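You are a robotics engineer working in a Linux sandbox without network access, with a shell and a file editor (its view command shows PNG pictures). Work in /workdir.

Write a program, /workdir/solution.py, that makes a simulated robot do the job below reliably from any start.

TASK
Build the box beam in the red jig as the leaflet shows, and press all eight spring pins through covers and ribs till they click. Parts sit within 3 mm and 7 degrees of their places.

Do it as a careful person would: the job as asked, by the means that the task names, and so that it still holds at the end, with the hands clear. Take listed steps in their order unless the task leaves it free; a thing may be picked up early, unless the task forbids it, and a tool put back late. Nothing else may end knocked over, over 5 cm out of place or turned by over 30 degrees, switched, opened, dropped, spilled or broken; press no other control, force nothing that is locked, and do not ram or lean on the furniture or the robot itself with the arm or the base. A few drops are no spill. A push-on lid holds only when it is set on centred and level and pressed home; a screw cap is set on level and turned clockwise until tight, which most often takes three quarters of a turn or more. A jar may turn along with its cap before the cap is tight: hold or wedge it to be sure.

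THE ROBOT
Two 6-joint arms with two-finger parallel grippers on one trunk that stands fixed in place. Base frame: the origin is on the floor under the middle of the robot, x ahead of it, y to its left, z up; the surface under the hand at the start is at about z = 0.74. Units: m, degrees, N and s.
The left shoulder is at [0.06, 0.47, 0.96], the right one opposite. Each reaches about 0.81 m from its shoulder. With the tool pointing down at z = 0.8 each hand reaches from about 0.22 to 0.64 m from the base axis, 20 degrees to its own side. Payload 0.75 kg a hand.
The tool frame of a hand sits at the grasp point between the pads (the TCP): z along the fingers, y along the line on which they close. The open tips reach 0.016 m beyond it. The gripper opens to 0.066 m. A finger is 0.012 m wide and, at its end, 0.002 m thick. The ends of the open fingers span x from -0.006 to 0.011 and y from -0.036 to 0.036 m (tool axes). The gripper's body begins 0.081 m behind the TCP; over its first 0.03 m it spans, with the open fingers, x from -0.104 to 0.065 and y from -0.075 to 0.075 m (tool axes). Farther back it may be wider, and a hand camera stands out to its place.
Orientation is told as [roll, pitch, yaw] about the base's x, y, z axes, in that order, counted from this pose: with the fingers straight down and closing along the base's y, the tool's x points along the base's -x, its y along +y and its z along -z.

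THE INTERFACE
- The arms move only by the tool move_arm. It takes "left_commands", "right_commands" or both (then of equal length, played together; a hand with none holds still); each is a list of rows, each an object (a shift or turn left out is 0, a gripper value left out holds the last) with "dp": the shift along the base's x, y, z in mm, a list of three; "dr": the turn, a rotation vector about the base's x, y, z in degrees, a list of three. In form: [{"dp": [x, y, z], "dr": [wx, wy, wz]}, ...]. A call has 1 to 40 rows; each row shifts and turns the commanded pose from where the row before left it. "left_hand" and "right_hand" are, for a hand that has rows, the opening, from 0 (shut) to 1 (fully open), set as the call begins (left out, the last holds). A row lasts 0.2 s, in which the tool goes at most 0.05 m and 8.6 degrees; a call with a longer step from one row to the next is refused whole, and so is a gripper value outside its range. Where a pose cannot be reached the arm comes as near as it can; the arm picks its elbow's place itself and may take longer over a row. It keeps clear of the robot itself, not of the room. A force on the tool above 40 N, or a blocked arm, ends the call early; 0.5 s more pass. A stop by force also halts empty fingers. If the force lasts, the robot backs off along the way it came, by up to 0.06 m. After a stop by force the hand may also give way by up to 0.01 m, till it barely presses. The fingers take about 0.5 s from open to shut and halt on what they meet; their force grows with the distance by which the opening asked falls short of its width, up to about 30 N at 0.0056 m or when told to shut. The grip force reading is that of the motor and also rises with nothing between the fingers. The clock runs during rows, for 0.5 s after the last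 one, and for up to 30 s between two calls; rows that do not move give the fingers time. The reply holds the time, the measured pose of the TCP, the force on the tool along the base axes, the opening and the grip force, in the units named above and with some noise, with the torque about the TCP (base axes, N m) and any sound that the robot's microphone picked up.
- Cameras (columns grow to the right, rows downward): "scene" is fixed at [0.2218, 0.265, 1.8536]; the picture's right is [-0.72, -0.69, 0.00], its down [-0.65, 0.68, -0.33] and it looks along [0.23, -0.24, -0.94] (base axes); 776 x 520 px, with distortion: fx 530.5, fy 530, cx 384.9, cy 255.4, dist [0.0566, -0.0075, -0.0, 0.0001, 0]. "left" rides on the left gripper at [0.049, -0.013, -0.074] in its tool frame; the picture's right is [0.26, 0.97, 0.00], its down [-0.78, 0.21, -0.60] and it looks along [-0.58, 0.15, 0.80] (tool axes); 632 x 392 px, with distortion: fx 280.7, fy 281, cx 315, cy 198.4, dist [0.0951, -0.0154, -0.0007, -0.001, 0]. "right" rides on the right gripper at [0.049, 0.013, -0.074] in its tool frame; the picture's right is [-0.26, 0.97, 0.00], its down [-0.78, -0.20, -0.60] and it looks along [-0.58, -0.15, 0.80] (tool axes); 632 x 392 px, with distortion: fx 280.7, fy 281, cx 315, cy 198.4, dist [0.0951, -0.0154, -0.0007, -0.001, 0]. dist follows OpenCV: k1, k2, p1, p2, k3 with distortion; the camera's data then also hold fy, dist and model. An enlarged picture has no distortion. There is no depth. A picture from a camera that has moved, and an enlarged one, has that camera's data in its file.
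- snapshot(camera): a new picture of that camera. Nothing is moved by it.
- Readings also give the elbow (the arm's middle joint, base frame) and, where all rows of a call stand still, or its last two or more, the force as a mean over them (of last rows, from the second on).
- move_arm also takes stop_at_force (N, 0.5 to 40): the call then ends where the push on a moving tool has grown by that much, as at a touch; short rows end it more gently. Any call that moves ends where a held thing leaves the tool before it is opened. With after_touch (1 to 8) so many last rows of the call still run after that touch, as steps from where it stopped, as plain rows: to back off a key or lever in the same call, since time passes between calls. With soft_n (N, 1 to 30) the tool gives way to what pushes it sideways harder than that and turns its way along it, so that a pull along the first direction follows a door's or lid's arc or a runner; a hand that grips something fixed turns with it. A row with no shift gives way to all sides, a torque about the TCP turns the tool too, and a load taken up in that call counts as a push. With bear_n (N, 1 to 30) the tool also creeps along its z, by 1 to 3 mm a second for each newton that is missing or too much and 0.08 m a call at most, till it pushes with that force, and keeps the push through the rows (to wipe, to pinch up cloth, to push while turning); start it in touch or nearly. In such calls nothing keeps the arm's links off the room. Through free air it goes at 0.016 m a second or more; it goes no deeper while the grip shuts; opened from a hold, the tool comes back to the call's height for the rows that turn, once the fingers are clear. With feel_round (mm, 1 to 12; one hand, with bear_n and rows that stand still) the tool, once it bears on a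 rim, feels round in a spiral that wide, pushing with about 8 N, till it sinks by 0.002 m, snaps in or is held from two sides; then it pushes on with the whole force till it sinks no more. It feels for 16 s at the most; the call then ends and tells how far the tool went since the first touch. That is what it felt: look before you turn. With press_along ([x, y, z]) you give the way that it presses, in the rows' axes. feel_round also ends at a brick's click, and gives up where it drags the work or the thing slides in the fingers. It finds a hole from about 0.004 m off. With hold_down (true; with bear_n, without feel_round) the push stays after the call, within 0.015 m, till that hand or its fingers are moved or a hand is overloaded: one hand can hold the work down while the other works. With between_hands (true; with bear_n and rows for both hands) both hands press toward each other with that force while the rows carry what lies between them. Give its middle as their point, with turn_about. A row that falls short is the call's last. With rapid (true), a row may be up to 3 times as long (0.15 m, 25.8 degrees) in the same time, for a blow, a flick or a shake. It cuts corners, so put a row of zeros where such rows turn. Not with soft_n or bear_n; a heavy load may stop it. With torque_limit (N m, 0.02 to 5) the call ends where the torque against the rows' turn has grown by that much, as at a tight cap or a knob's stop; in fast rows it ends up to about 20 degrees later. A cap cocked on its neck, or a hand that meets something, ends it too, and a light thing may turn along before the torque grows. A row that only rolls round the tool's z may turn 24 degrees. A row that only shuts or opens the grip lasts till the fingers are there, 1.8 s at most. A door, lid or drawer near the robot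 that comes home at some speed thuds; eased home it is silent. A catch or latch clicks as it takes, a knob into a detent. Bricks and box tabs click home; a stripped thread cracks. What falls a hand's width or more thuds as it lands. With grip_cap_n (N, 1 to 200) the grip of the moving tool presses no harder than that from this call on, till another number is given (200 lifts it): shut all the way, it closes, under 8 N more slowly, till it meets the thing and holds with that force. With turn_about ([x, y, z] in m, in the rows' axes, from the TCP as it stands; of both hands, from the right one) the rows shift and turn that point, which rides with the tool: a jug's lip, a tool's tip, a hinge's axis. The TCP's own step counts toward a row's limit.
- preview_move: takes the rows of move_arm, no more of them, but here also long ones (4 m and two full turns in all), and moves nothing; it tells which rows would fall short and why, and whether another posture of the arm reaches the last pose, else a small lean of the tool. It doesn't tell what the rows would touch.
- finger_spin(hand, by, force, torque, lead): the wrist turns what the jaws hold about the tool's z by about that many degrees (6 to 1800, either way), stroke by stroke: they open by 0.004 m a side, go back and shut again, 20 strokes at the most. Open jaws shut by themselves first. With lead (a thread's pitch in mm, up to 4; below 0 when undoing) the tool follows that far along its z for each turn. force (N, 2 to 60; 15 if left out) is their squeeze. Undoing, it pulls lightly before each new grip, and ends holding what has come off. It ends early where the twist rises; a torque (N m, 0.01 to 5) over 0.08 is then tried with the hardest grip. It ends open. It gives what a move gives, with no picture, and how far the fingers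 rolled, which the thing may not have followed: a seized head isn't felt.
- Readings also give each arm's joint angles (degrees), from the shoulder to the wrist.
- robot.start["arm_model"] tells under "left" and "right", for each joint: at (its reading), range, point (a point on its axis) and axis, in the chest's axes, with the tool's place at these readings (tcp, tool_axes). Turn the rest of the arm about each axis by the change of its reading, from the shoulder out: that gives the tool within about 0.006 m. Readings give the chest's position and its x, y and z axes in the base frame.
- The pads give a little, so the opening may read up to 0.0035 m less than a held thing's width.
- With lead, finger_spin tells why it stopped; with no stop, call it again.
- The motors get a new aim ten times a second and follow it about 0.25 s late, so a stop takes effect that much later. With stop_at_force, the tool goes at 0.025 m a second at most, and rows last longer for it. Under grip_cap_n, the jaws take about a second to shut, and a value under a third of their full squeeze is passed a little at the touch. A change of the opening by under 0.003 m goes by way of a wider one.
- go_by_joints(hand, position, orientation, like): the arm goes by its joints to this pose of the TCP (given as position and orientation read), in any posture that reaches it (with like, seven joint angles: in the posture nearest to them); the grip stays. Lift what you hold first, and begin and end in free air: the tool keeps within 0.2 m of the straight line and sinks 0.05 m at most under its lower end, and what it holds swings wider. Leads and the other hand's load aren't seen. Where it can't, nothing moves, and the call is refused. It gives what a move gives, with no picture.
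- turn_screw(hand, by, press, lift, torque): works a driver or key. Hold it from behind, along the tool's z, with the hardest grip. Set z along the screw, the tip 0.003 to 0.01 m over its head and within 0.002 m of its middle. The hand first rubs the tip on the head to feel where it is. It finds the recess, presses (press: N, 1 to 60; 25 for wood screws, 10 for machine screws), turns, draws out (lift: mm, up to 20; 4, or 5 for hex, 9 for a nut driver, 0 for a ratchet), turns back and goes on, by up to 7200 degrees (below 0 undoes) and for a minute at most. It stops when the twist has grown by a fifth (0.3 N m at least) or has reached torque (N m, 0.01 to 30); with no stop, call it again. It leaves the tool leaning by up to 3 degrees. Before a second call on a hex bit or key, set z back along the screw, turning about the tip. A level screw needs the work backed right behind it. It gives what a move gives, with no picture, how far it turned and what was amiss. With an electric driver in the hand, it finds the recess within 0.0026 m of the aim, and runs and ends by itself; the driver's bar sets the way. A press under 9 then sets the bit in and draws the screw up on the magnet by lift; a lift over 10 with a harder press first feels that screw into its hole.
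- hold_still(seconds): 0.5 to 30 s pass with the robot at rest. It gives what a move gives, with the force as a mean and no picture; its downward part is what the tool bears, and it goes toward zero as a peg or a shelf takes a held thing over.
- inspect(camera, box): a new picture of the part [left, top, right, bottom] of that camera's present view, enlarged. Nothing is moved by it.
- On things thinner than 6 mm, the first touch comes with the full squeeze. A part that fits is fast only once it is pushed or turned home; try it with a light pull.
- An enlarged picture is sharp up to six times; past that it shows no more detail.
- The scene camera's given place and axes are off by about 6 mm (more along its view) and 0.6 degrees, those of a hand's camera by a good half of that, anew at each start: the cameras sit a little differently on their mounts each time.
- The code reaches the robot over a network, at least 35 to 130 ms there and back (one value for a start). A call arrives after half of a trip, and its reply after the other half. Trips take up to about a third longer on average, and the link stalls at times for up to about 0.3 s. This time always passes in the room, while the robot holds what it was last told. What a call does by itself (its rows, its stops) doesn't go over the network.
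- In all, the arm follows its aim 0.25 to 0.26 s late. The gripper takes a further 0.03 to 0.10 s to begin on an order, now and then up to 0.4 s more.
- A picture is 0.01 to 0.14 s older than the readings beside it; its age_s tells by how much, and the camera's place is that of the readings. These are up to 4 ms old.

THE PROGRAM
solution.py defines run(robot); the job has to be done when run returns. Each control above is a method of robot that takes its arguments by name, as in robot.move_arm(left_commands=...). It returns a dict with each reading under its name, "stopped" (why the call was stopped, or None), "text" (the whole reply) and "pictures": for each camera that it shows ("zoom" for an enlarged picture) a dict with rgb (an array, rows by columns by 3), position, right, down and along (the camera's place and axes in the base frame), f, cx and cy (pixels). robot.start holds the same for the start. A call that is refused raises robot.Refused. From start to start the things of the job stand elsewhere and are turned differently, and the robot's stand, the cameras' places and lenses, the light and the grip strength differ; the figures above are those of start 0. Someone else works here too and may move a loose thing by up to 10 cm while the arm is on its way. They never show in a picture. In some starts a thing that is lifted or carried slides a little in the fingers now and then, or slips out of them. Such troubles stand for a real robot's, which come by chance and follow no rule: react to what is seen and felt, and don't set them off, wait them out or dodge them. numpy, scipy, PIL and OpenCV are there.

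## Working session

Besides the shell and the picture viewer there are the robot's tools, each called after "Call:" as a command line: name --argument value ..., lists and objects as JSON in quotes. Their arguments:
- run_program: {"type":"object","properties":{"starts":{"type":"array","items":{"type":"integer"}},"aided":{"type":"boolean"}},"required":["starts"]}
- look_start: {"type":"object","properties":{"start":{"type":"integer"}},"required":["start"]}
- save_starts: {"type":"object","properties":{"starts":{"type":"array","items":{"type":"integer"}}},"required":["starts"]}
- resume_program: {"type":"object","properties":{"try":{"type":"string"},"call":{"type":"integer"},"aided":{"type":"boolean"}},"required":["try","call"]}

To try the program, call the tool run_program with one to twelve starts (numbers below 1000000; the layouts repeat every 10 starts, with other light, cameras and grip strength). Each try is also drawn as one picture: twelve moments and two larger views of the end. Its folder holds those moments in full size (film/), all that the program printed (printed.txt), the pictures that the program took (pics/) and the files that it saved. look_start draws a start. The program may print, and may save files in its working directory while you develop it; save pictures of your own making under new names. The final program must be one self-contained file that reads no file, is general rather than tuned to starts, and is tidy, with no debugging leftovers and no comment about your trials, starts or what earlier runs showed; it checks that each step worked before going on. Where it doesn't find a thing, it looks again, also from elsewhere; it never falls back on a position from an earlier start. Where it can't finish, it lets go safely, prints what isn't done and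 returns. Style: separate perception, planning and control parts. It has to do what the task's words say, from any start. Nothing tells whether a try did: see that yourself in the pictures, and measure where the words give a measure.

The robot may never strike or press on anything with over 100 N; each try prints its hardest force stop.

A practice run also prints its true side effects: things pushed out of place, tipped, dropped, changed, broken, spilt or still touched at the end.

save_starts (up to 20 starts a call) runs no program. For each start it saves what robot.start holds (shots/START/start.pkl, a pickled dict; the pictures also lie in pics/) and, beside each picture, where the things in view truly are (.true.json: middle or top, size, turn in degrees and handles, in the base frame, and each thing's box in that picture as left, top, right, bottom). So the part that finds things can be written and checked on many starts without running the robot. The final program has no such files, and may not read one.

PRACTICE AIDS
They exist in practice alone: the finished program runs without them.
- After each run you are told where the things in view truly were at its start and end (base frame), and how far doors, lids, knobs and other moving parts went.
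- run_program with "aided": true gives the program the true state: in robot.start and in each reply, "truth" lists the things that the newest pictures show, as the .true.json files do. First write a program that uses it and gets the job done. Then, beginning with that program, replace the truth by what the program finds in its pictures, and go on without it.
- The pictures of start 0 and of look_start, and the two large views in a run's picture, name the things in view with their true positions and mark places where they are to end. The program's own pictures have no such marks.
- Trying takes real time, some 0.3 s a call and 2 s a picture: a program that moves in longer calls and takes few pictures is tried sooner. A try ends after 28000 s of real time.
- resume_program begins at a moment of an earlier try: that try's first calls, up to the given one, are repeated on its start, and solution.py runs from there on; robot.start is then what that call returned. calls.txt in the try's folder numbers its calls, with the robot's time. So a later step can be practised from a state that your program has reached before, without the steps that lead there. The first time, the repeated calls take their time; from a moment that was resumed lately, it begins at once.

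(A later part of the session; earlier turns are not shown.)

```bash
cd /workdir; cat src/c1_fitting.py src/c2_survey.py
```

```text
# ======================================================================================
# PERCEPTION: pictures, and shapes fitted to their edges
# ======================================================================================


class View:
    """A picture without distortion, with its camera's pose (x right, y down, z along the view)."""

    DIRECTIONS = 8

    def __init__(self, picture, camera=None):
        self.f, self.middle = picture["f"], np.array([picture["cx"], picture["cy"]])
        self.rgb = picture["rgb"]
        if "dist" in picture:
            lens = np.array([[self.f, 0, picture["cx"]], [0, picture["fy"], picture["cy"]], [0, 0, 1]])
            plain = np.array([[self.f, 0, picture["cx"]], [0, self.f, picture["cy"]], [0, 0, 1]])
            maps = cv2.initUndistortRectifyMap(lens, np.array(picture["dist"]), None, plain,
                                               self.rgb.shape[1::-1], cv2.CV_32FC1)
            self.rgb = cv2.remap(self.rgb, *maps, cv2.INTER_LINEAR, borderMode=cv2.BORDER_REPLICATE)
        self.size = np.array(self.rgb.shape[1::-1])
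        self.camera = told_camera(picture) if camera is None else camera
        self.screens, self.seen = [], np.ones(self.size[::-1], bool)
        self._slopes, self._maps = None, {}

    def lens(self):
        return np.array([[self.f, 0, self.middle[0]], [0, self.f, self.middle[1]], [0, 0, 1]])

    def round_about(self, shape, at, margin):
        """The part of the picture that shows a shape, with a margin in pixels."""
        pixels = self.project(carry(at, shape.corners()))
        low = np.clip(pixels.min(0) - margin, 0, self.size - 32).astype(int)
        high = np.clip(pixels.max(0) + margin, low + 32, self.size).astype(int)
        part = View({"f": self.f, "cx": self.middle[0] - low[0], "cy": self.middle[1] - low[1],
                     "rgb": self.rgb[low[1]:high[1], low[0]:high[0]]}, self.camera)
        part.screens = self.screens
        return part

    def box_round(self, shape, at, zoom):
        """The box of an enlarged picture that has a shape in its middle."""
        pixels = self.project(carry(at, shape.corners())).clip(0, self.size)
        size = self.size * np.clip(((np.ptp(pixels, axis=0) + 30) / self.size).max(), 1 / zoom, 1)
        corner = np.clip((pixels.min(0) + pixels.max(0) - size) / 2, 0, self.size - size)
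        return np.r_[corner, corner + size].astype(int).tolist()

    def project(self, points):
        local = carry(inverse(self.camera), points)
        return self.middle + self.f * local[..., :2] / np.maximum(local[..., 2:], 1.0)

    def shows(self, pixels, border=3):
        return ((pixels > border) & (pixels < self.size - 1 - border)).all(-1)

    def on_level(self, pixels, height):
        """Where the rays of these pixels meet a level plane."""
        flat = (np.asarray(pixels, float) - self.middle) / self.f
        rays = np.concatenate([flat, np.ones_like(flat[..., :1])], -1) @ self.camera[:3, :3].T
        return self.camera[:3, 3] + rays * (height - self.camera[2, 3]) / np.minimum(rays[..., 2:], -1e-3)

    def hidden(self, points, screens, margin):
        """Which points lie behind one of the screens, each a (shape, pose)."""
        out = np.zeros(len(points), bool)
        for shape, at in screens:
            back = inverse(at)
            rest = np.flatnonzero(~out)
            out[rest] = shape.hides(carry(back, points[rest]), carry(back, self.camera[:3, 3]), margin)
        return out

    def slopes(self):
        """Slopes of the colours' logarithms along columns and rows, in units of the picture's grain."""
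        if self._slopes is None:
            level = cv2.GaussianBlur(np.log(self.rgb.astype(np.float32) + 30), (0, 0), 0.8)
            pair = [cv2.Sobel(level, -1, 1, 0) / 8, cv2.Sobel(level, -1, 0, 1) / 8]
            grain = np.median(np.sqrt((pair[0][::3, ::3] ** 2 + pair[1][::3, ::3] ** 2).sum(-1)))
            self._slopes = [s / max(4 * float(grain), 0.02) for s in pair]
        return self._slopes

    def edge_maps(self, shrink):
        """For each direction, how much of an edge lies near each cell of shrink x shrink pixels."""
        if shrink not in self._maps:
            gx, gy = self.slopes()
            xx, xy, yy = (cv2.transform(a, np.ones((1, 3), np.float32)) for a in (gx * gx, gx * gy, gy * gy))
            strength = np.sqrt(xx + yy)
            strength = np.maximum(strength - 0.3, 0) / (strength + 1)
            bins = np.rint(np.arctan2(2 * xy, xx - yy) / (2 * np.pi) * self.DIRECTIONS).astype(int) % self.DIRECTIONS
            cell = np.ones((shrink, shrink), np.uint8)
            maps = [cv2.dilate(strength * (bins == k), cell)[shrink // 2::shrink, shrink // 2::shrink]
                    for k in range(self.DIRECTIONS)]
            maps = [np.maximum(maps[k], 0.6 * np.maximum(maps[k - 1], maps[(k + 1) % self.DIRECTIONS]))
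                    for k in range(self.DIRECTIONS)]
            self._maps[shrink] = np.array([cv2.GaussianBlur(np.pad(m, 1), (0, 0), 0.7) for m in maps])
        return self._maps[shrink]


def told_camera(picture):
    axes = np.column_stack([picture["right"], picture["down"], picture["along"]])
    return pose(1000 * np.asarray(picture["position"]), Rotation.from_matrix(axes).as_matrix())


class Trace:
    """Points on those edges of a shape that one view sees when the shape has about the given pose."""

    def __init__(self, view, shape, at, screens=(), count=350):
        self.view = view
        edges = shape.edges_from(carry(inverse(at), view.camera[:3, 3]))
        ends = carry(at, edges)
        depth = np.maximum(((ends - view.camera[:3, 3]) @ view.camera[:3, 2]).mean(1), 30)
        pixels = view.project(ends)
        length = np.minimum(np.linalg.norm(pixels[:, 1] - pixels[:, 0], axis=1),
                            np.linalg.norm(edges[:, 1] - edges[:, 0], axis=1) * view.f / depth * 1.5)
        spacing = np.clip(length.sum() / (4 * count), 3.0, 9.0)
        many = np.where(length > 0.8, np.ceil(length / spacing), 0).astype(int)
        edge = np.repeat(np.arange(len(edges)), many)
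        part = (np.arange(len(edge)) - np.repeat(np.cumsum(many) - many, many) + 0.5) / many[edge]
        along = edges[edge, 1] - edges[edge, 0]
        points = edges[edge, 0] + part[:, None] * along
        world = carry(at, points)
        keep = np.flatnonzero(view.shows(view.project(world)) & ((world - view.camera[:3, 3]) @ view.camera[:3, 2] > 20))
        keep = keep[~view.hidden(world[keep], view.screens, 1.0)]
        keep = keep[~view.hidden(world[keep], [(shape, at)], -0.12)]
        keep = keep[~view.hidden(world[keep], screens, -0.12)]
        self.points, self.along = points[keep], along[keep] / np.linalg.norm(along[keep], axis=1, keepdims=True)
        self.weight = (length / np.maximum(many, 1) / spacing)[edge[keep]]
        self.weight /= np.maximum(self._overlaps(at, spacing) @ self.weight, 1)

    def _overlaps(self, at, spacing):
        """How far each two points stand for the same piece of line in the picture."""
        pixels, normal = (a.astype(np.float32) for a in self.linearise(at)[:2])
        across, along = (np.abs(way @ pixels.T - (way * pixels).sum(1)[:, None]) for way in (normal, normal[:, ::-1] * [1, -1]))
        return np.maximum(1 - along / spacing, 0) * (across < 1.5) * (np.abs(normal @ normal.T) > 0.9)

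    def linearise(self, at):
        """Pixels, edge normals, and the pixels' change with a nudge of the pose."""
        camera = self.view.camera
        arm = self.points @ at[:3, :3].T
        local = (arm + at[:3, 3] - camera[:3, 3]) @ camera[:3, :3]
        flat = local[:, :2] / local[:, 2:]
        by_shift = (camera[:3, :2].T[None] - flat[:, :, None] * camera[:3, 2]) * (self.view.f / local[:, 2, None, None])
        by_turn = np.cross(arm[:, None], by_shift) * (np.pi / 180)
        tangent = np.einsum("nij,nj->ni", by_shift, self.along @ at[:3, :3].T)
        normal = tangent[:, ::-1] * [1, -1] / np.maximum(np.linalg.norm(tangent, axis=1, keepdims=True), 1e-9)
        return self.view.middle + self.view.f * flat, normal, np.concatenate([by_shift, by_turn], 2)

    def match(self, pixels, normal, reach):
        """For each point the offset along its normal to the likeliest edge within reach, and its strength."""
        half = int(np.ceil(2 * reach)) + 1
        offsets = np.arange(-half, half + 1, dtype=np.float32)
        probes = (pixels[:, None] + offsets[:, None] * normal[:, None]).astype(np.float32)
        gx, gy = (cv2.remap(s, probes, None, cv2.INTER_LINEAR) for s in self.view.slopes())
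        nx, ny = (normal[:, k, None, None].astype(np.float32) for k in (0, 1))
        across = np.sqrt(((gx * nx + gy * ny) ** 2).sum(-1))
        clean = np.maximum(across - 1.5 * np.sqrt(((gy * nx - gx * ny) ** 2).sum(-1)), 0)[:, 1:-1]
        before, here, after = across[:, :-2], across[:, 1:-1], across[:, 2:]
        strength = np.where((here >= before) & (here > after), clean / (clean + 1), 0)
        best = (strength * np.exp(-0.5 * (offsets[1:-1] / reach) ** 2)).argmax(1)
        pick = (np.arange(len(best)), best)
        bend = np.minimum(before[pick] - 2 * here[pick] + after[pick], -1e-6)
        return offsets[1:-1][best] + np.clip(0.5 * (before[pick] - after[pick]) / bend, -0.5, 0.5), strength[pick]


class Fit:
    """A fitted pose, its covariance, and the share of its edges (0 to 1) that the pictures bear out.

    Its firmness is that share for the direction of shift that is borne out least.
    """

    def __init__(self, at, spread, support=0.0, firmness=0.0, points=0):
        self.at, self.spread, self.support, self.firmness, self.points = at, spread, support, firmness, points
        self.merit = (2 * support + firmness) / 3

    def holds(self):
        return self.support > 0.4 and self.firmness > 0.3

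    def differs_from(self, other):
        away = gap(other.at, self.at)
        return away @ np.linalg.solve(self.spread + other.spread, away) > 9


def doubt(shift, turns, axes=None, lever=(0, 0, 0)):
    """Covariance of a nudge from standard deviations along and about some axes. The lever leads from pivot to origin."""
    both = np.kron(np.eye(2), np.eye(3) if axes is None else axes[:3, :3])
    both[:3, 3:] = np.cross(both[3:, 3:].T, lever).T * (np.pi / 180)
    return both @ np.diag(np.r_[np.broadcast_to(shift, 3), np.broadcast_to(turns, 3)] ** 2.0) @ both.T


def refine(traces, at, guess, spread, reaches):
    """Pulls the traced edges onto the pictures' edges, within ever smaller reaches (pixels)."""
    prior = np.linalg.inv(spread)
    for reach in reaches:
        normal_matrix, pull = prior.copy(), prior @ gap(at, guess)
        found, total = np.zeros((3, 3)), 0.5 * np.eye(3)
        for trace in traces:
            pixels, normal, change = trace.linearise(at)
            offset, strength = trace.match(pixels, normal, reach)
            rows = np.einsum("ni,nij->nj", normal, change)
            weight = trace.weight * strength / (1 + (offset / (0.7 * reach)) ** 2) * (0.25 / max(1.0, reach / 1.5))
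            normal_matrix += (rows.T * weight) @ rows
            pull += rows.T @ (weight * offset)
            shifts = rows[:, :3] / np.maximum(np.linalg.norm(rows[:, :3], axis=1, keepdims=True), 1e-9)
            found += (shifts.T * trace.weight * strength * np.exp(-0.5 * (offset / 1.2) ** 2)) @ shifts
            total += (shifts.T * trace.weight) @ shifts
        at = nudged(at, np.linalg.solve(normal_matrix, pull))
    support, spare = np.trace(found) / np.trace(total), 0.01 * np.trace(total) * np.eye(3)
    firmness = np.linalg.eigvals(np.linalg.solve(total + spare, found + support * (spare + 0.5 * np.eye(3)))).real.min()
    return Fit(at, np.linalg.inv(normal_matrix), support, firmness, np.trace(total))


def likely_nudges(traces, at, spread, many):
    """Searches the doubt round a pose from coarse to fine; gives the best distinct nudges."""
    random = np.random.default_rng(1)
    root = np.linalg.cholesky(spread)
    probes = []
    for trace in traces:
        pixels, normal, change = trace.linearise(at)
        some = random.permutation(len(pixels))[:220]
        bins = np.rint(np.arctan2(normal[some, 1], normal[some, 0]) / np.pi * View.DIRECTIONS).astype(int)
        probes.append((trace.view, pixels[some].astype(np.float32), bins % View.DIRECTIONS,
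                       (change[some] @ root).astype(np.float32), trace.weight[some] * len(pixels) / len(some)))
    moves = np.concatenate([p[3].reshape(-1, 6) for p in probes])
    gains, modes = np.linalg.eigh(2 * moves.T.astype(float) @ moves / len(moves))
    gains = np.sqrt(np.maximum(gains, 1e-9))

    def scores(draws, shrink):
        total = np.zeros(len(draws))
        for view, pixels, bins, change, weight in probes:
            maps = view.edge_maps(shrink)
            cells = (pixels[:, :, None] + change @ draws.T.astype(np.float32)) / shrink + 1
            column = np.clip(cells[:, 0], 0, maps.shape[2] - 1).astype(np.int32)
            row = np.clip(cells[:, 1], 0, maps.shape[1] - 1).astype(np.int32)
            total += weight @ maps.ravel()[(bins[:, None] * maps.shape[1] + row) * maps.shape[2] + column]
        return total / sum(p[4].sum() for p in probes) * (1 - 0.006 * (draws ** 2).sum(1))

    def distinct(draws, score, apart, most):
        places, chosen = draws @ modes * gains, []
        score = score.copy()
        while len(chosen) < most and score.max() > -1e8:
            chosen.append(score.argmax())
            score[np.linalg.norm(places - places[chosen[-1]], axis=1) < apart] = -1e9
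        return draws[chosen]

    shrink = next((s for s in (2, 4, 8) if np.prod(np.maximum(3 * gains / s, 1)) < 12000), 16)
    draws = np.vstack([np.zeros(6), 1.2 * random.standard_normal((4000, 6))])
    for _ in range(2):
        best = distinct(draws, scores(draws, shrink), 1.5 * shrink, 24)
        jitter = random.standard_normal((len(best), 50, 6)) * np.minimum(0.6 * shrink / gains, 0.6)
        draws = np.vstack([best, (best[:, None] + jitter @ modes.T).reshape(-1, 6)])
    while shrink > 2:
        shrink //= 2
        best = distinct(draws, scores(draws, shrink), 2.0 * shrink, 16)
        jitter = random.standard_normal((len(best), 70, 6)) * np.minimum(0.7 * shrink / gains, 0.5)
        draws = np.vstack([best, (best[:, None] + jitter @ modes.T).reshape(-1, 6)])
    return distinct(draws, scores(draws, shrink), 3.0, many) @ root.T


def fit_shape(views, shape, guess, spread, screens=(), tries=6):
    """The pose near the guess in which the shape's edges agree best with the views."""

    def traces_at(at):
        return [t for t in (Trace(view, shape, at, screens) for view in views) if len(t.points) >= 12]

    def merit(fit):
        away = gap(guess, fit.at)
        return fit.merit * (1 - 0.004 * away @ np.linalg.solve(spread, away))

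    traces = traces_at(guess)
    if not traces:
        return Fit(guess, spread)
    fits = [refine(traces, nudged(guess, step), guess, spread, (3, 2, 1.5, 1.2))
            for step in likely_nudges(traces, guess, spread, tries)]
    finals = []
    for fit in sorted(fits, key=merit, reverse=True)[:2]:
        traces = traces_at(fit.at)
        if traces:
            finals.append(refine(traces, fit.at, guess, spread, (2.5, 2, 1.5, 1.2, 1.0)))
    return max(finals, key=merit) if finals else Fit(guess, spread)


def top_view(views, low, high, grain):
    """Pictures from one viewpoint, joined into one that looks straight down on a patch of the table."""
    eye = views[0].camera[:3, 3]
    size = np.ceil((np.asarray(high) - low) / grain).astype(int)
    picture = {"f": (eye[2] - TABLE) / grain, "cx": (eye[0] - low[0]) / grain, "cy": (high[1] - eye[1]) / grain,
               "rgb": np.zeros((size[1], size[0], 3), np.uint8)}
    top = View(picture, pose(eye, np.diag([1.0, -1.0, -1.0])))
    top.seen = np.zeros(size[::-1], bool)
    for view in views:
        warp = view.lens() @ view.camera[:3, :3].T @ top.camera[:3, :3] @ np.linalg.inv(top.lens())
        inside = np.pad(np.ones(view.size[::-1] - 6, np.uint8), 3)
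        part, inside = (cv2.warpPerspective(image, warp, size, flags=way | cv2.WARP_INVERSE_MAP)
                        for image, way in ((view.rgb, cv2.INTER_CUBIC), (inside, cv2.INTER_NEAREST)))
        top.rgb[inside > 0] = part[inside > 0]
        top.seen |= inside > 0
    return top


def colour_masks(view):
    """Where the picture has each of the things' colours, once the table's colour is taken as grey."""
    rgb = cv2.GaussianBlur(view.rgb, (0, 0), 1.0).astype(np.float32)
    samples = rgb[::8, ::8][view.seen[::8, ::8]]
    dull = samples[(np.ptp(samples, axis=1) < 0.3 * samples.max(1)) & (samples.max(1) > 60)]
    table = np.median(dull if len(dull) > 50 else samples, axis=0)
    balanced = rgb * np.sqrt(table.mean() / table).astype(np.float32)
    hue, saturation, value = cv2.split(cv2.cvtColor(balanced, cv2.COLOR_RGB2HSV))
    value /= table.mean()
    masks = {
        "red": ((hue < 12) | (hue > 345)) & (saturation > 0.45) & (value > 0.5),
        "orange": (hue > 13) & (hue < 36) & (saturation > 0.5) & (value > 0.3),
        "gold": (hue > 38) & (hue < 70) & (saturation > np.where(value > 1.4, 0.08, 0.22)) & (value > 0.3),
        "blue": (hue > 200) & (hue < 235) & (saturation > 0.33) & (value > 0.4),
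        "white": (saturation < 0.2) & (value > 1.3),
        "black": (saturation < 0.4) & (value < 0.6),
    }
    ground = cv2.resize(cv2.medianBlur(cv2.resize((value * 80).clip(0, 255).astype(np.uint8), None, fx=0.06, fy=0.06), 21),
                        view.size) / np.float32(80)
    marked = (np.abs(value - ground) > 0.2) & (saturation < 0.3)
    masks["plain"] = cv2.morphologyEx(marked.astype(np.uint8), cv2.MORPH_CLOSE, np.ones((9, 9))) > 0
    masks["table"] = (np.abs(value - ground) < 0.2) & (np.abs(value - 1) < 0.4) & (saturation < 0.25)
    return {name: mask & view.seen for name, mask in masks.items()}


def silhouette(view, shape, at, size=None, origin=0, shrink=1):
    image = np.zeros(view.size[::-1] if size is None else size[::-1], np.uint8)
    for solid in shape.solids:
        corners = (view.project(carry(at, solid)) - origin) / shrink
        cv2.fillConvexPoly(image, cv2.convexHull(np.rint(8 * corners).clip(-1e6, 1e6).astype(np.int32)), 1, shift=3)
    return image


def outline_matches(view, mask, kind, pixel, reach, rests):
    """Resting poses near a pixel whose silhouettes cover the mask best, as (overlap, pose), the best first."""
    place = view.on_level(pixel, TABLE + 8) - 8 * Z
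    scale = view.f / np.linalg.norm(place - view.camera[:3, 3])
    radius = max(np.linalg.norm(carry(rest, kind.shape.corners()), axis=1).max() for rest in rests) * scale * 1.3
    shrink = max(1.0, radius / 50)
    half, spare = int(radius / shrink) + 4, int(reach * scale / shrink) + 1
    origin = view.project(place) - half * shrink
    warp = np.c_[shrink * np.eye(2), origin - spare * shrink]
    patch = cv2.warpAffine(mask.astype(np.uint8), warp, (2 * (half + spare),) * 2,
                           flags=cv2.INTER_NEAREST | cv2.WARP_INVERSE_MAP).astype(np.float32)
    matches = []
    for rest in rests:
        upright = len(kind.twins) > 1 and abs(rest[2, 2]) > 0.99
        for yaw in range(0, 180 if upright else 360, 6 if radius > 100 * scale else 12):
            at = level_pose(place, yaw) @ rest
            inside = silhouette(view, kind.shape, at, (2 * half, 2 * half), origin, shrink).astype(np.float32)
            rim = cv2.dilate(inside, np.ones((7, 7))) - inside
            _, overlap, _, best = cv2.minMaxLoc(cv2.matchTemplate(patch, inside - 0.7 * rim, cv2.TM_CCORR))
            moved = view.on_level(view.project(place) + (np.array(best) - spare) * shrink, TABLE)
            matches.append((overlap / max(inside.sum(), 1), shifted(at, moved - place)))
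    return sorted(matches, key=lambda match: -match[0])


def lay_pin(eye, at, things):
    """A pin seen in this pose from the eye, as it would lie on the table and on the jig or the beam under it."""
    along = np.array([0, 4, 9, PIN_SHOULDER, 18, 24, 30, 35.4, 38.5, PIN_LENGTH]) - 25
    radii = np.array([0.7, 2.1, 2.1, 6, 6, 6, 6, 7, 7, 3.5])
    middle, heading, slopes = carry(at, 25 * Z), unit(at[:3, 2] * [1, 1, 0]), np.radians(np.arange(-30, 31, 1.5))[:, None]
    for _ in range(2):
        places = middle[:2] + along[:, None] * heading[:2]
        ground = np.max([np.full(len(along), TABLE)] + [shape.heights(there, places) for shape, there in things], axis=0)
        ground = np.where(ground > ground.min() + 13, ground.min(), ground)
        heights = (ground + radii * np.cos(slopes) - along * np.sin(slopes)).max(1)
        middle = middle + (eye - middle) * (heights.min() - middle[2]) / (eye[2] - middle[2])
    axis = heading * np.cos(slopes[heights.argmin()]) + Z * np.sin(slopes[heights.argmin()])
    level = np.cross(Z, heading)
    return pose(middle - 25 * axis, np.c_[np.cross(level, axis), level, axis])


def resting_doubt(kind, at, shift, yaw):
    """Doubt about a thing on the table. A pin may lean on something, so its height and slope are less sure."""
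    if kind is not PIN:
        return doubt((shift, shift, 1.0), (0.5, 0.5, yaw))
    leaning = abs(PIN.middle(at)[2] - TABLE - 6.3) > 1.2
    return doubt((shift, shift, 1 + 2 * leaning), (2 + 6 * leaning, 2 + 6 * leaning, yaw), lever=-22 * at[:3, 2])


def best_resting_fit(view, mask, kind, pixel, reach, rests, screens):
    """The best fit of a thing that rests near a pixel, trying the poses whose silhouettes match; None if none does."""
    guesses, fits = [], []
    for overlap, guess in outline_matches(view, mask, kind, pixel, reach, rests):
        if overlap < 0.2 or len(guesses) >= 2 + 2 * (len(rests) > 1):
            break
        if all(np.linalg.norm(gap(guess, other)[3:]) > 25 for _, other in guesses):
            guesses.append((overlap, guess))
            if kind is PIN:
                guesses.append((overlap, guess @ pose((0, 0, 51), turn(180 * X))))
    for overlap, guess in guesses:
        guess = lay_pin(view.camera[:3, 3], guess, screens) if kind is PIN else guess
        part = view.round_about(kind.shape, guess, 25)
        fits.append(fit_shape([part], kind.shape, guess, resting_doubt(kind, guess, 4, 7), screens, 3))
        fits[-1].merit += 0.25 * overlap
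    return max(fits, key=lambda fit: fit.merit, default=None)


def find_resting(view, mask, kind, rests=None, screens=()):
    """All things of a kind that rest on the table where the mask shows their colour, as fits, the best first."""
    rests, mask, fits = rests or kind.rests, mask.copy(), []
    middle = view.on_level(view.size / 2, TABLE)
    area = silhouette(view, kind.shape, pose(middle) @ rests[0]).sum()
    scale = view.f / np.linalg.norm(middle - view.camera[:3, 3])
    for _ in range(3 * kind.count + 8):
        _, labels, stats, centres = cv2.connectedComponentsWithStats(mask.astype(np.uint8))
        sizes = stats[1:, cv2.CC_STAT_AREA] / area
        if not (sizes > 0.15).any():
            break
        blob = 1 + np.argmin(np.where(sizes > 0.15, np.abs(np.log(sizes)), np.inf))
        fit = best_resting_fit(view, mask, kind, centres[blob], min(stats[blob, 2:4].max() / scale / 2, 150), rests, screens)
        spent = labels == blob
        if fit and fit.support > 0.3:
            fits.append(fit)
            covered = cv2.dilate(silhouette(view, kind.shape, fit.at), np.ones((7, 7))) > 0
            spent = covered if (covered & spent).sum() > 0.05 * area else spent
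        mask &= ~spent
    fits.sort(key=lambda fit: -fit.merit)
    return [fit for k, fit in enumerate(fits) if not any(kind.overlap(fit.at, other.at) for other in fits[:k])]


def find_leaflet(view, masks):
    _, labels, stats, _ = cv2.connectedComponentsWithStats(masks["white"].astype(np.uint8))
    for blob in 1 + np.argsort(-stats[1:, cv2.CC_STAT_AREA])[:3]:
        places = view.on_level(np.argwhere(labels == blob)[::5, ::-1], TABLE)
        foot = places[places[:, 0] < places[:, 0].min() + 70]
        if np.ptp(foot[:, 1]) > 300 and foot[:, 0].min() > 500:
            guess = pose((foot[:, 0].min() + 10, (foot[:, 1].min() + foot[:, 1].max()) / 2, TABLE))
            return fit_shape([view], LEAFLET.shape, guess, doubt((12, 15, 1), (0.5, 2, 5))).at
    return None


def find_table_edge(view):
    """The x of the table's near edge in a top view: the farthest line that runs along most of the picture."""
    across = cv2.dilate(np.abs(view.slopes()[0]).max(2), np.ones((1, 13), np.uint8))
    rows = view.size[1]
    strength = np.percentile(across[rows // 5:-rows // 5], 30, axis=0)
    places = view.on_level(np.c_[np.arange(view.size[0]), np.full(view.size[0], rows / 2)], TABLE)[:, 0]
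    return max(places[(strength > 0.9) & (places < 380)], default=290.0)
```

```bash
cd /workdir; cat src/d_kinematics.py src/f_arm.py
```

```text
# ======================================================================================
# PLANNING: the arms' kinematics
# ======================================================================================

USED_JOINTS = [0, 1, 3, 4, 5, 6]
SHOULDER_STRENGTH = 8.6  # N m: against more than this a shoulder may hold and sink, but not rise


def about_y(degrees):
    c, s = np.cos(np.radians(degrees)), np.sin(np.radians(degrees))
    return np.array([[c, 0, s], [0, 1, 0], [-s, 0, c]])


def about_z(degrees):
    c, s = np.cos(np.radians(degrees)), np.sin(np.radians(degrees))
    return np.array([[c, -s, 0], [s, c, 0], [0, 0, 1]])


def read_pose(reply, side):
    rotation = Rotation.from_euler("xyz", reply[f"{side}_orientation"], degrees=True).as_matrix()
    return pose(1000 * np.array(reply[f"{side}_position"]), rotation @ POINTING_DOWN)


class Linkage:
    """An arm as its readings describe it: waist, shoulder, elbow and a wrist of three joints."""

    def __init__(self, model, chest):
        points = 1000 * (np.array(model["point"]) + chest)
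        self.shoulder, self.sense = points[1], model["axis"][0][2]
        upper = points[3] - points[1]
        self.upper, self.fore = np.linalg.norm(upper), np.linalg.norm(points[5] - points[3])
        self.hand = np.linalg.norm(1000 * (np.array(model["tcp"]) + chest) - points[5])
        self.crook = np.degrees(np.arctan2(upper @ np.cross(model["axis"][1], Z), upper[2])) - model["at"][1]
        self.limits = np.array(model["range"])[USED_JOINTS] + [2, -2]
        self.limits[2, 0] = self.crook + 6

    def chain(self, q):
        """The tool's pose, and a point on each joint's axis with that axis."""
        waist = about_z(self.sense * q[0])
        elbow = self.shoulder + self.upper * waist @ about_y(q[1] + self.crook)[:, 2]
        forearm = waist @ about_y(q[1] + q[2]) @ about_z(self.sense * q[3])
        wrist = elbow + self.fore * forearm[:, 2]
        tool = forearm @ about_y(q[4]) @ about_z(self.sense * q[5])
        points = np.array([self.shoulder, self.shoulder, elbow, wrist, wrist, wrist])
        axes = np.array([self.sense * Z, waist[:, 1], waist[:, 1],
                         self.sense * forearm[:, 2], forearm[:, 1], self.sense * tool[:, 2]])
        return pose(wrist + self.hand * tool[:, 2], tool), points, axes

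    def tool(self, q):
        return self.chain(q)[0]

    def jacobian(self, q):
        """The tool's nudge for one degree of each joint."""
        tool, points, axes = self.chain(q)
        return np.vstack([np.cross(axes, tool[:3, 3] - points).T * (np.pi / 180), axes.T])

    def solve(self, tools):
        """Joint angles for tool poses, with the elbow up and the wrist bent down; out of reach, at full stretch."""
        reach = tools[..., :3, 3] - self.hand * tools[..., :3, 2] - self.shoulder
        cosine = ((reach ** 2).sum(-1) - self.upper ** 2 - self.fore ** 2) / (2 * self.upper * self.fore)
        bend, bearing = np.arccos(np.clip(cosine, -1, 1)), np.arctan2(reach[..., 1], reach[..., 0])
        lean = (np.arctan2(np.hypot(reach[..., 0], reach[..., 1]), reach[..., 2])
                - np.arctan2(self.fore * np.sin(bend), self.upper + self.fore * np.cos(bend)))
        cb, sb, cp, sp = (f(a)[..., None] for a in (bearing, lean + bend) for f in (np.cos, np.sin))
        out = cb * tools[..., 0, :3] + sb * tools[..., 1, :3]
        across = cb * tools[..., 1, :3] - sb * tools[..., 0, :3]
        under, along = cp * out - sp * tools[..., 2, :3], sp * out + cp * tools[..., 2, :3]
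        q = np.degrees(np.stack([self.sense * bearing, lean, bend, self.sense * np.arctan2(across[..., 2], under[..., 2]),
                                 np.arccos(np.clip(along[..., 2], -1, 1)),
                                 self.sense * np.arctan2(along[..., 1], -along[..., 0])], -1))
        return q + [0, -self.crook, self.crook, 0, 0, 0]

    def blend(self, q, tool):
        """Joint angles from their coarse readings and the finer reading of the tool's pose."""
        weights = 1 / np.array([0.1, 0.1, 0.1, 0.05, 0.05, 0.05])
        rows = np.vstack([self.jacobian(q) * weights[:, None], np.eye(6) / 0.1])
        return q + np.linalg.lstsq(rows, np.r_[gap(self.tool(q), tool) * weights, np.zeros(6)], rcond=None)[0]

    def loads(self, q, payload):
        """Roughly the torque about each joint (N m) of the arm's own weight and of a payload (N)."""
        tool, points, axes = self.chain(q)
        lumps = [(5.1, points[2], 1), (3.2, points[3], 2), (4.5, (points[3] + tool[:3, 3]) / 2, 5),
                 (payload, carry(tool, 12 * Z), 5)]
        return sum(weight * (np.cross(at - points, -Z) * axes).sum(1) * (np.arange(6) <= last)
                   for weight, at, last in lumps) / 1000


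class ArmModel:
    """An arm as it truly stands: its joints' zero points are off, and so is its camera's place beside the fingers."""

    ERRORS = [1.5, 1.0, 1.0, 3.0, 2.0, 3.0, 2.0, 2.0, 2.0, 0.4, 0.4, 0.4]

    def __init__(self, start, side):
        self.side = side
        self.linkage = Linkage(start["arm_model"][side], start["chest position"])
        self.told_fingers = inverse(told_camera(start["pictures"][side])) @ read_pose(start, side)
        self.fingers = self.told_fingers
        self.errors = np.zeros(12)

    def tool(self, q, errors=None):
        errors = self.errors if errors is None else errors
        return self.linkage.tool(q + errors[:6]) @ nudged(np.eye(4), errors[6:])

    def camera(self, q, errors=None):
        return self.tool(q, errors) @ inverse(self.fingers)

    def joints(self, tools, near=None):
        q = self.linkage.solve(tools @ inverse(nudged(np.eye(4), self.errors[6:]))) - self.errors[:6]
        q[..., 5] = (q[..., 5] + 180) % 360 - 180
        if near is not None:
            q[..., 5] += 360 * np.round((near[5] - q[..., 5]) / 360)
        return q

    def outward(self, tool):
        return unit((tool[:3, 3] - self.linkage.hand * tool[:3, 2] - self.linkage.shoulder) * [1, 1, 0])

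    def spare_shoulder(self, start, path, payload):
        """The path, bent outward wherever an overloaded shoulder would have to rise: there the elbow does the lifting."""
        spared = [start]
        for q in path:
            tool = self.tool(q)
            if self.linkage.loads(spared[-1], payload)[1] > SHOULDER_STRENGTH:
                while q[1] < spared[-1][1] - 0.1 and q[2] > self.linkage.crook + 15:
                    tool = shifted(tool, 0.5 * self.outward(tool))
                    q = self.joints(tool, q)
            spared.append(q)
        return spared[1:]

    def strain(self, q):
        """A cost for postures near full stretch, near a straight wrist or near a joint's end; infinite past them."""
        bend, wrist = q[..., 2] - self.linkage.crook, q[..., 4]
        cost = (np.maximum(50 - bend, 0) / 18) ** 2 + (np.maximum(42 - wrist, 0) / 16) ** 2
        cost += (np.maximum(np.abs(q[..., 5]) - 155, 0) / 8) ** 2 + (np.maximum(np.abs(q[..., 3]) - 70, 0) / 30) ** 2
        inside = ((q > self.linkage.limits[:, 0] + 2) & (q < self.linkage.limits[:, 1] - 2)).all(-1)
        return np.where(inside & (bend > 17) & (wrist > 13) & (np.abs(q[..., 3]) < 120), cost, np.inf)


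class Calibration:
    """Finds both arms' errors and the jig's pose from the hand cameras' sightings of the jig and of the fingers."""

    def __init__(self, models, jig):
        self.models, self.sightings, self.finger_fits = models, [], {model: [] for model in models}
        self.prior = np.r_[np.zeros(24), jig[:2, 3], yaw_of(jig)]
        self.prior_doubt = np.r_[ArmModel.ERRORS, ArmModel.ERRORS, 15, 15, 1.0]
        self.terms, self.spread = self.prior.copy(), np.diag(self.prior_doubt ** 2)

    def jig(self, terms=None):
        x, y, yaw = (self.terms if terms is None else terms)[24:]
        return level_pose((x, y, TABLE), yaw)

    def _misfit(self, model, q, seen):
        """How far a pose seen from the camera is off the jig's, and how that changes with the terms."""
        first = 12 * self.models.index(model)

        def misfit(terms):
            return gap(self.jig(terms), model.camera(q, terms[first:first + 12]) @ seen)

        now = misfit(self.terms)
        return now, np.column_stack([(misfit(self.terms + step) - now) / 0.01 for step in 0.01 * np.eye(27)])

    def expected_doubt(self, model, q):
        change = self._misfit(model, q, inverse(model.camera(q)) @ self.jig())[1]
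        return change @ self.spread @ change.T + doubt(1.0, 0.3)

    def see_fingers(self, model, fit):
        """Takes a fit of the fingers, made in the camera's own frame."""
        fits = self.finger_fits[model]
        fits.append(fit)
        weights = [np.linalg.inv(f.spread + doubt(0.1, 0.05)) for f in fits]
        pull = sum(weight @ gap(model.told_fingers, f.at) for weight, f in zip(weights, fits))
        model.fingers = nudged(model.told_fingers, np.linalg.solve(sum(weights), pull))

    def see_jig(self, model, q, seen, spread):
        """Takes the jig's pose in the camera's frame, and solves for all terms anew; odd sightings count for less."""
        self.sightings.append((model, q, seen, np.linalg.inv(spread + doubt(0.35, 0.12))))
        for round_ in range(5):
            normal = np.diag(self.prior_doubt ** -2.0)
            pull = normal @ (self.prior - self.terms)
            for *sighting, weight in self.sightings:
                misfit, change = self._misfit(*sighting)
                weight = weight / (1 + (misfit @ weight @ misfit / 40) * (round_ > 1))
                normal += change.T @ weight @ change
                pull -= change.T @ weight @ misfit
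            self.spread = np.linalg.inv(normal)
            self.terms = self.terms + self.spread @ pull
        for model, errors in zip(self.models, self.terms[:24].reshape(2, 12)):
            model.errors = errors

# ======================================================================================
# CONTROL: the arms
# ======================================================================================


class Slack:
    """How far each joint trails its aim: a sag by gravity, and a play by friction. Learnt on the way."""

    def __init__(self):
        sag_per_load = [0, -0.217, -0.25, -0.4, -0.45, 0]
        play = [0.16, 0.35, 0.25, 0.12, 0.22, 0.12]
        play_per_load = [0, 0.095, 0.06, 0, 0, 0]
        self.terms = np.column_stack([sag_per_load, play, play_per_load, np.zeros(6), np.zeros(6)])
        self.doubts = np.array([np.diag([b, 0.15, d, 0.2, 0.05]) ** 2
                                for b, d in zip([0, .04, .08, .3, .3, 0], [0, .03, .05, .1, .1, 0])])

    @staticmethod
    def _features(load, sense):
        return np.column_stack([load, sense, sense * np.abs(load), np.ones(6), sense])

    def lag(self, load, sense):
        return (self.terms * self._features(load, sense)).sum(1)

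    def forget(self, distance):
        """Far from where they were learnt, the local terms count for less."""
        self.doubts[:, 3, 3] += min(distance / 200, 1) * 0.15 ** 2 + 0.01 ** 2
        self.doubts[:, 4, 4] += min(distance / 200, 1) * 0.05 ** 2 + 0.01 ** 2

    def learn(self, load, sense, lag, slid, noise):
        """A joint that slid shows its lag; one that stuck shows only that the lag is no smaller."""
        features = self._features(load, sense)
        surprise = lag - self.lag(load, sense)
        for joint in np.flatnonzero(slid | (surprise * sense > 0)):
            lever = self.doubts[joint] @ features[joint]
            gain = lever / (lever @ features[joint] + noise ** 2)
            self.terms[joint] += gain * surprise[joint]
            self.doubts[joint] -= np.outer(gain, lever)


class Setback(Exception):
    """A step did not work out; the message says what was seen or felt."""


class Arm:
    """Moves one arm to true poses, making up for its errors, its sag and its play."""

    def __init__(self, robot, side):
        self.robot, self.side = robot, side
        self.model, self.slack = ArmModel(robot.start, side), Slack()
        self.linkage = self.model.linkage
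        self.take(robot.start)
        self.command, self.aim, self.astray = self.read, self.q, True
        self.opening, self.load, self.parked = FULL_OPENING, None, False

    @property
    def tool(self):
        return self.model.tool(self.q)

    @property
    def width(self):
        return 1000 * float(self.reading("grip_width"))

    def reading(self, name):
        return np.array(self.reply[f"{self.side}_{name}"], float)

    @property
    def payload(self):
        return self.load.kind.weight if self.load else 0.0

    def loads(self, q):
        return self.linkage.loads(q, self.payload)

    def take(self, reply):
        self.reply, self.read = reply, read_pose(reply, self.side)
        self.q = self.linkage.blend(self.reading("joint angles")[USED_JOINTS], self.read)

    def look(self, box=None):
        """A picture of the hand's camera, placed by the arm's model, in which the fingers count as a screen."""
        reply = self.robot.snapshot(camera=self.side) if box is None else self.robot.inspect(camera=self.side, box=box)
        picture = reply["pictures"][self.side if box is None else "zoom"]
        self.read = told_camera(picture) @ self.model.told_fingers
        self.q = self.linkage.blend(self.q, self.read)
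        view = View(picture, self.model.camera(self.q))
        view.screens = [(fingers_shape(self.width), self.tool)]
        return view

    def anchor(self):
        """Gives the robot an absolute command near the present pose, so that the commanded pose is known."""
        wanted = self.linkage.tool(self.q + self.slack.lag(self.loads(self.q), np.zeros(6)))
        place = wanted[:3, 3].round()
        angles = Rotation.from_matrix(wanted[:3, :3] @ POINTING_DOWN).as_euler("xyz", degrees=True).round()
        self.take(self.robot.go_by_joints(hand=self.side, position=(place / 1000).tolist(), orientation=angles.tolist(),
                                          like=np.insert(self.q, 2, 0).round(1).tolist()))
        self.command = pose(place, Rotation.from_euler("xyz", angles, degrees=True).as_matrix() @ POINTING_DOWN)
        self.aim, self.astray = self.linkage.solve(self.command), False

    def send(self, commands, opening=None, **options):
        """Sends the commanded pose through these poses. The robot rounds each row's shift to tenths."""
        rows = []
        for command in commands:
            whole = gap(self.command, command)
            parts = int(max(np.linalg.norm(whole[:3]) / 48, np.linalg.norm(whole[3:]) / 8.3)) + 1
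            for _ in range(parts):
                rows.append(np.r_[(whole[:3] / parts).round(1), (whole[3:] / parts).round(2)])
                self.command = nudged(self.command, rows[-1])
        if opening is not None and opening != self.opening:
            self.opening, options[f"{self.side}_hand"] = opening, min(opening / FULL_OPENING, 1.0)
        self.aim, self.parked, before = self.linkage.solve(self.command), False, self.read
        for first in range(0, len(rows), 40):
            listed = [{"dp": row[:3].tolist(), "dr": row[3:].tolist()} for row in rows[first:first + 40]]
            self.take(self.robot.move_arm(**{f"{self.side}_commands": listed}, **options))
            trouble = self.reply["stopped"] or ("out of reach" if "out of reach" in self.reply["text"] else None)
            if trouble:
                self.command, self.aim, self.astray = self.read, self.q, True
                raise Setback(f"the {self.side} arm's move ended early: {trouble}")
        self.slack.forget(np.linalg.norm(gap(before, self.read) * [1, 1, 1, 3, 3, 3]))

    def grip(self, opening, **options):
        self.send([self.command], opening, **options)

    def carried(self, opening=None):
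        """The hand and its load, each a (shape, pose in the tool's frame)."""
        hand = [(hand_shape(max(self.width, opening or 0) // 4 * 4 + 4, self.side), np.eye(4))]
        return hand + [(self.load.kind.shape, self.load.in_hand)] if self.load else hand

    def travel(self, goal, room, opening=None):
        """Goes over the things to a tool pose."""
        if self.astray:
            self.anchor()
        self.sweep(plan_path(self.model, self.q, goal, self.carried(opening), room), opening=opening)

    def glide(self, *tools, **options):
        """Goes through tool poses along straight lines."""
        if np.linalg.norm(gap(tools[-1], self.model.tool(self.model.joints(tools[-1])))) > 3:
            raise Setback(f"the {self.side} arm doesn't reach there")
        legs = zip((self.tool,) + tools, tools)
        self.sweep([q for start, end in legs for q in straight(self.model, start, end, self.q)], **options)

    def miss(self, goal, point):
        """The way from a point of the tool to where it would be in the goal pose."""
        return carry(goal, point) - carry(self.tool, point)

    def step_to(self, goal, point, height, free=True):
        """A fine step down, which takes a point of the tool to a height over its place in the goal pose."""
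        shift = self.miss(goal, point) + height * Z
        shift[:2] *= 0.8 * (np.linalg.norm(shift[:2]) > 0.3)
        self.nudge(shift, free)

    def lower(self, goal, point, heights, leeway, complaint):
        """Goes down by way of some heights over the goal pose, and complains if the tool stays behind."""
        for height in heights:
            self.step_to(goal, point, height, free=False)
            if -self.miss(goal, point)[2] > height + leeway:
                raise Setback(f"{complaint}, {-self.miss(goal, point)[2]:.0f} mm short")

    def line_up(self, goal, point, height, within):
        """Comes down till a point of the tool is at a height over its place in the goal pose, and in line with it."""
        for _ in range(4):
            self.glide(shifted(goal, (height + 18) * Z), shifted(goal, (height + 9) * Z))
            self.step_to(goal, point, height + 4)
            self.step_to(goal, point, height)
            if np.linalg.norm(self.miss(goal, point)[:2]) < within:
                break

    def press(self, force):
        """Pushes down with about this force (N), by aims that give each joint its share of it."""
        aim = self.q + self.slack.lag(self.linkage.loads(self.q, self.payload - force), np.eye(6)[1] * (force > 0))
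        self.send([self.linkage.tool(step) for step in np.linspace(self.aim, aim, 4)[1:]])

    def park(self, room):
        """Swings the arm out to its side, clear of the work and of the scene camera's view."""
        if not self.parked:
            outward = 1 if self.side == "left" else -1
            self.travel(pose(self.linkage.shoulder + (70, 250 * outward, 60), about_z(75 * outward) @ POINTING_DOWN), room)
            self.parked = True

    def sweep(self, path, free=True, **options):
        """Takes the joints through the path's angles, to within a millimetre or two at the tool."""
        begin = passed = self.q
        aims, sense = [self.aim], np.zeros(6)
        for q in self.model.spare_shoulder(self.q, path, self.payload):
            moving = np.abs(q - passed) > 0.03
            turned = moving & (np.sign(q - passed) != sense)
            sense, begin = np.where(turned, np.sign(q - passed), sense), np.where(turned, passed, begin)
            if turned.any():
                aims.append(np.where(moving, passed + self.slack.lag(self.loads(passed), sense), aims[-1]))
            aims.append(np.where(moving, q + self.slack.lag(self.loads(q), sense), aims[-1]))
            passed = np.where(moving, q, passed)
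        self.send([self.linkage.tool(aim) for aim in paced(np.clip(aims, *self.linkage.limits.T))], **options)
        if free:
            self.slack.learn(self.loads(self.q), sense, self.aim - self.q, (self.q - begin) * sense > 0.2, 0.2)

    def nudge(self, shift, free=True, **options):
        """Shifts the tool finely. The command isn't turned, since small turns make the wrist jitter."""
        shift = self.linkage.tool(self.model.joints(shifted(self.tool, shift)))[:3, 3] - self.linkage.tool(self.q)[:3, 3]
        length = np.linalg.norm(shift)
        parts = [1 - rest / length for rest in (22, 12, 6, 2.2) if rest < length - 1.5] + [1]
        q, aim, command, commands, sense = self.q, self.aim, self.command, [], np.zeros(6)
        begin, start = self.q, self.linkage.tool(self.q)[:3, 3]
        for part in parts:
            load = self.loads(q)
            upper = np.maximum(self.slack.lag(load, np.ones(6)), aim - q)
            lower = np.minimum(self.slack.lag(load, -np.ones(6)), aim - q)
            moves, steers = self.linkage.jacobian(q)[:3], np.linalg.inv(self.linkage.jacobian(aim))[:, :3]
            wanted = start + part * shift - self.linkage.tool(q)[:3, 3]
            step = wanted.copy()
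            for _ in range(40):
                lag = aim + steers @ step - q
                step += 0.6 * (wanted - moves @ (lag - np.clip(lag, lower, upper)))
                step = wanted + np.clip(step - wanted, [-5, -5, -22], [5, 5, 22])
            if part == 1 and np.linalg.norm(step) < 2:
                commands.append(shifted(command, step + 2.2 * Z))
            command = shifted(command, step)
            commands.append(command)
            aim = self.linkage.solve(command)
            slid = aim - q - np.clip(aim - q, lower, upper)
            turned = (np.abs(slid) > 0.01) & (np.sign(slid) != sense)
            sense, begin = np.where(turned, np.sign(slid), sense), np.where(turned, q, begin)
            q = q + slid
        self.send(commands, **options)
        if free:
            sense = np.where(np.abs(self.q - begin) > 0.1, np.sign(self.q - begin), sense)
            self.slack.learn(self.loads(self.q), sense, self.aim - self.q, (self.q - begin) * sense > 0.1, 0.06)
```

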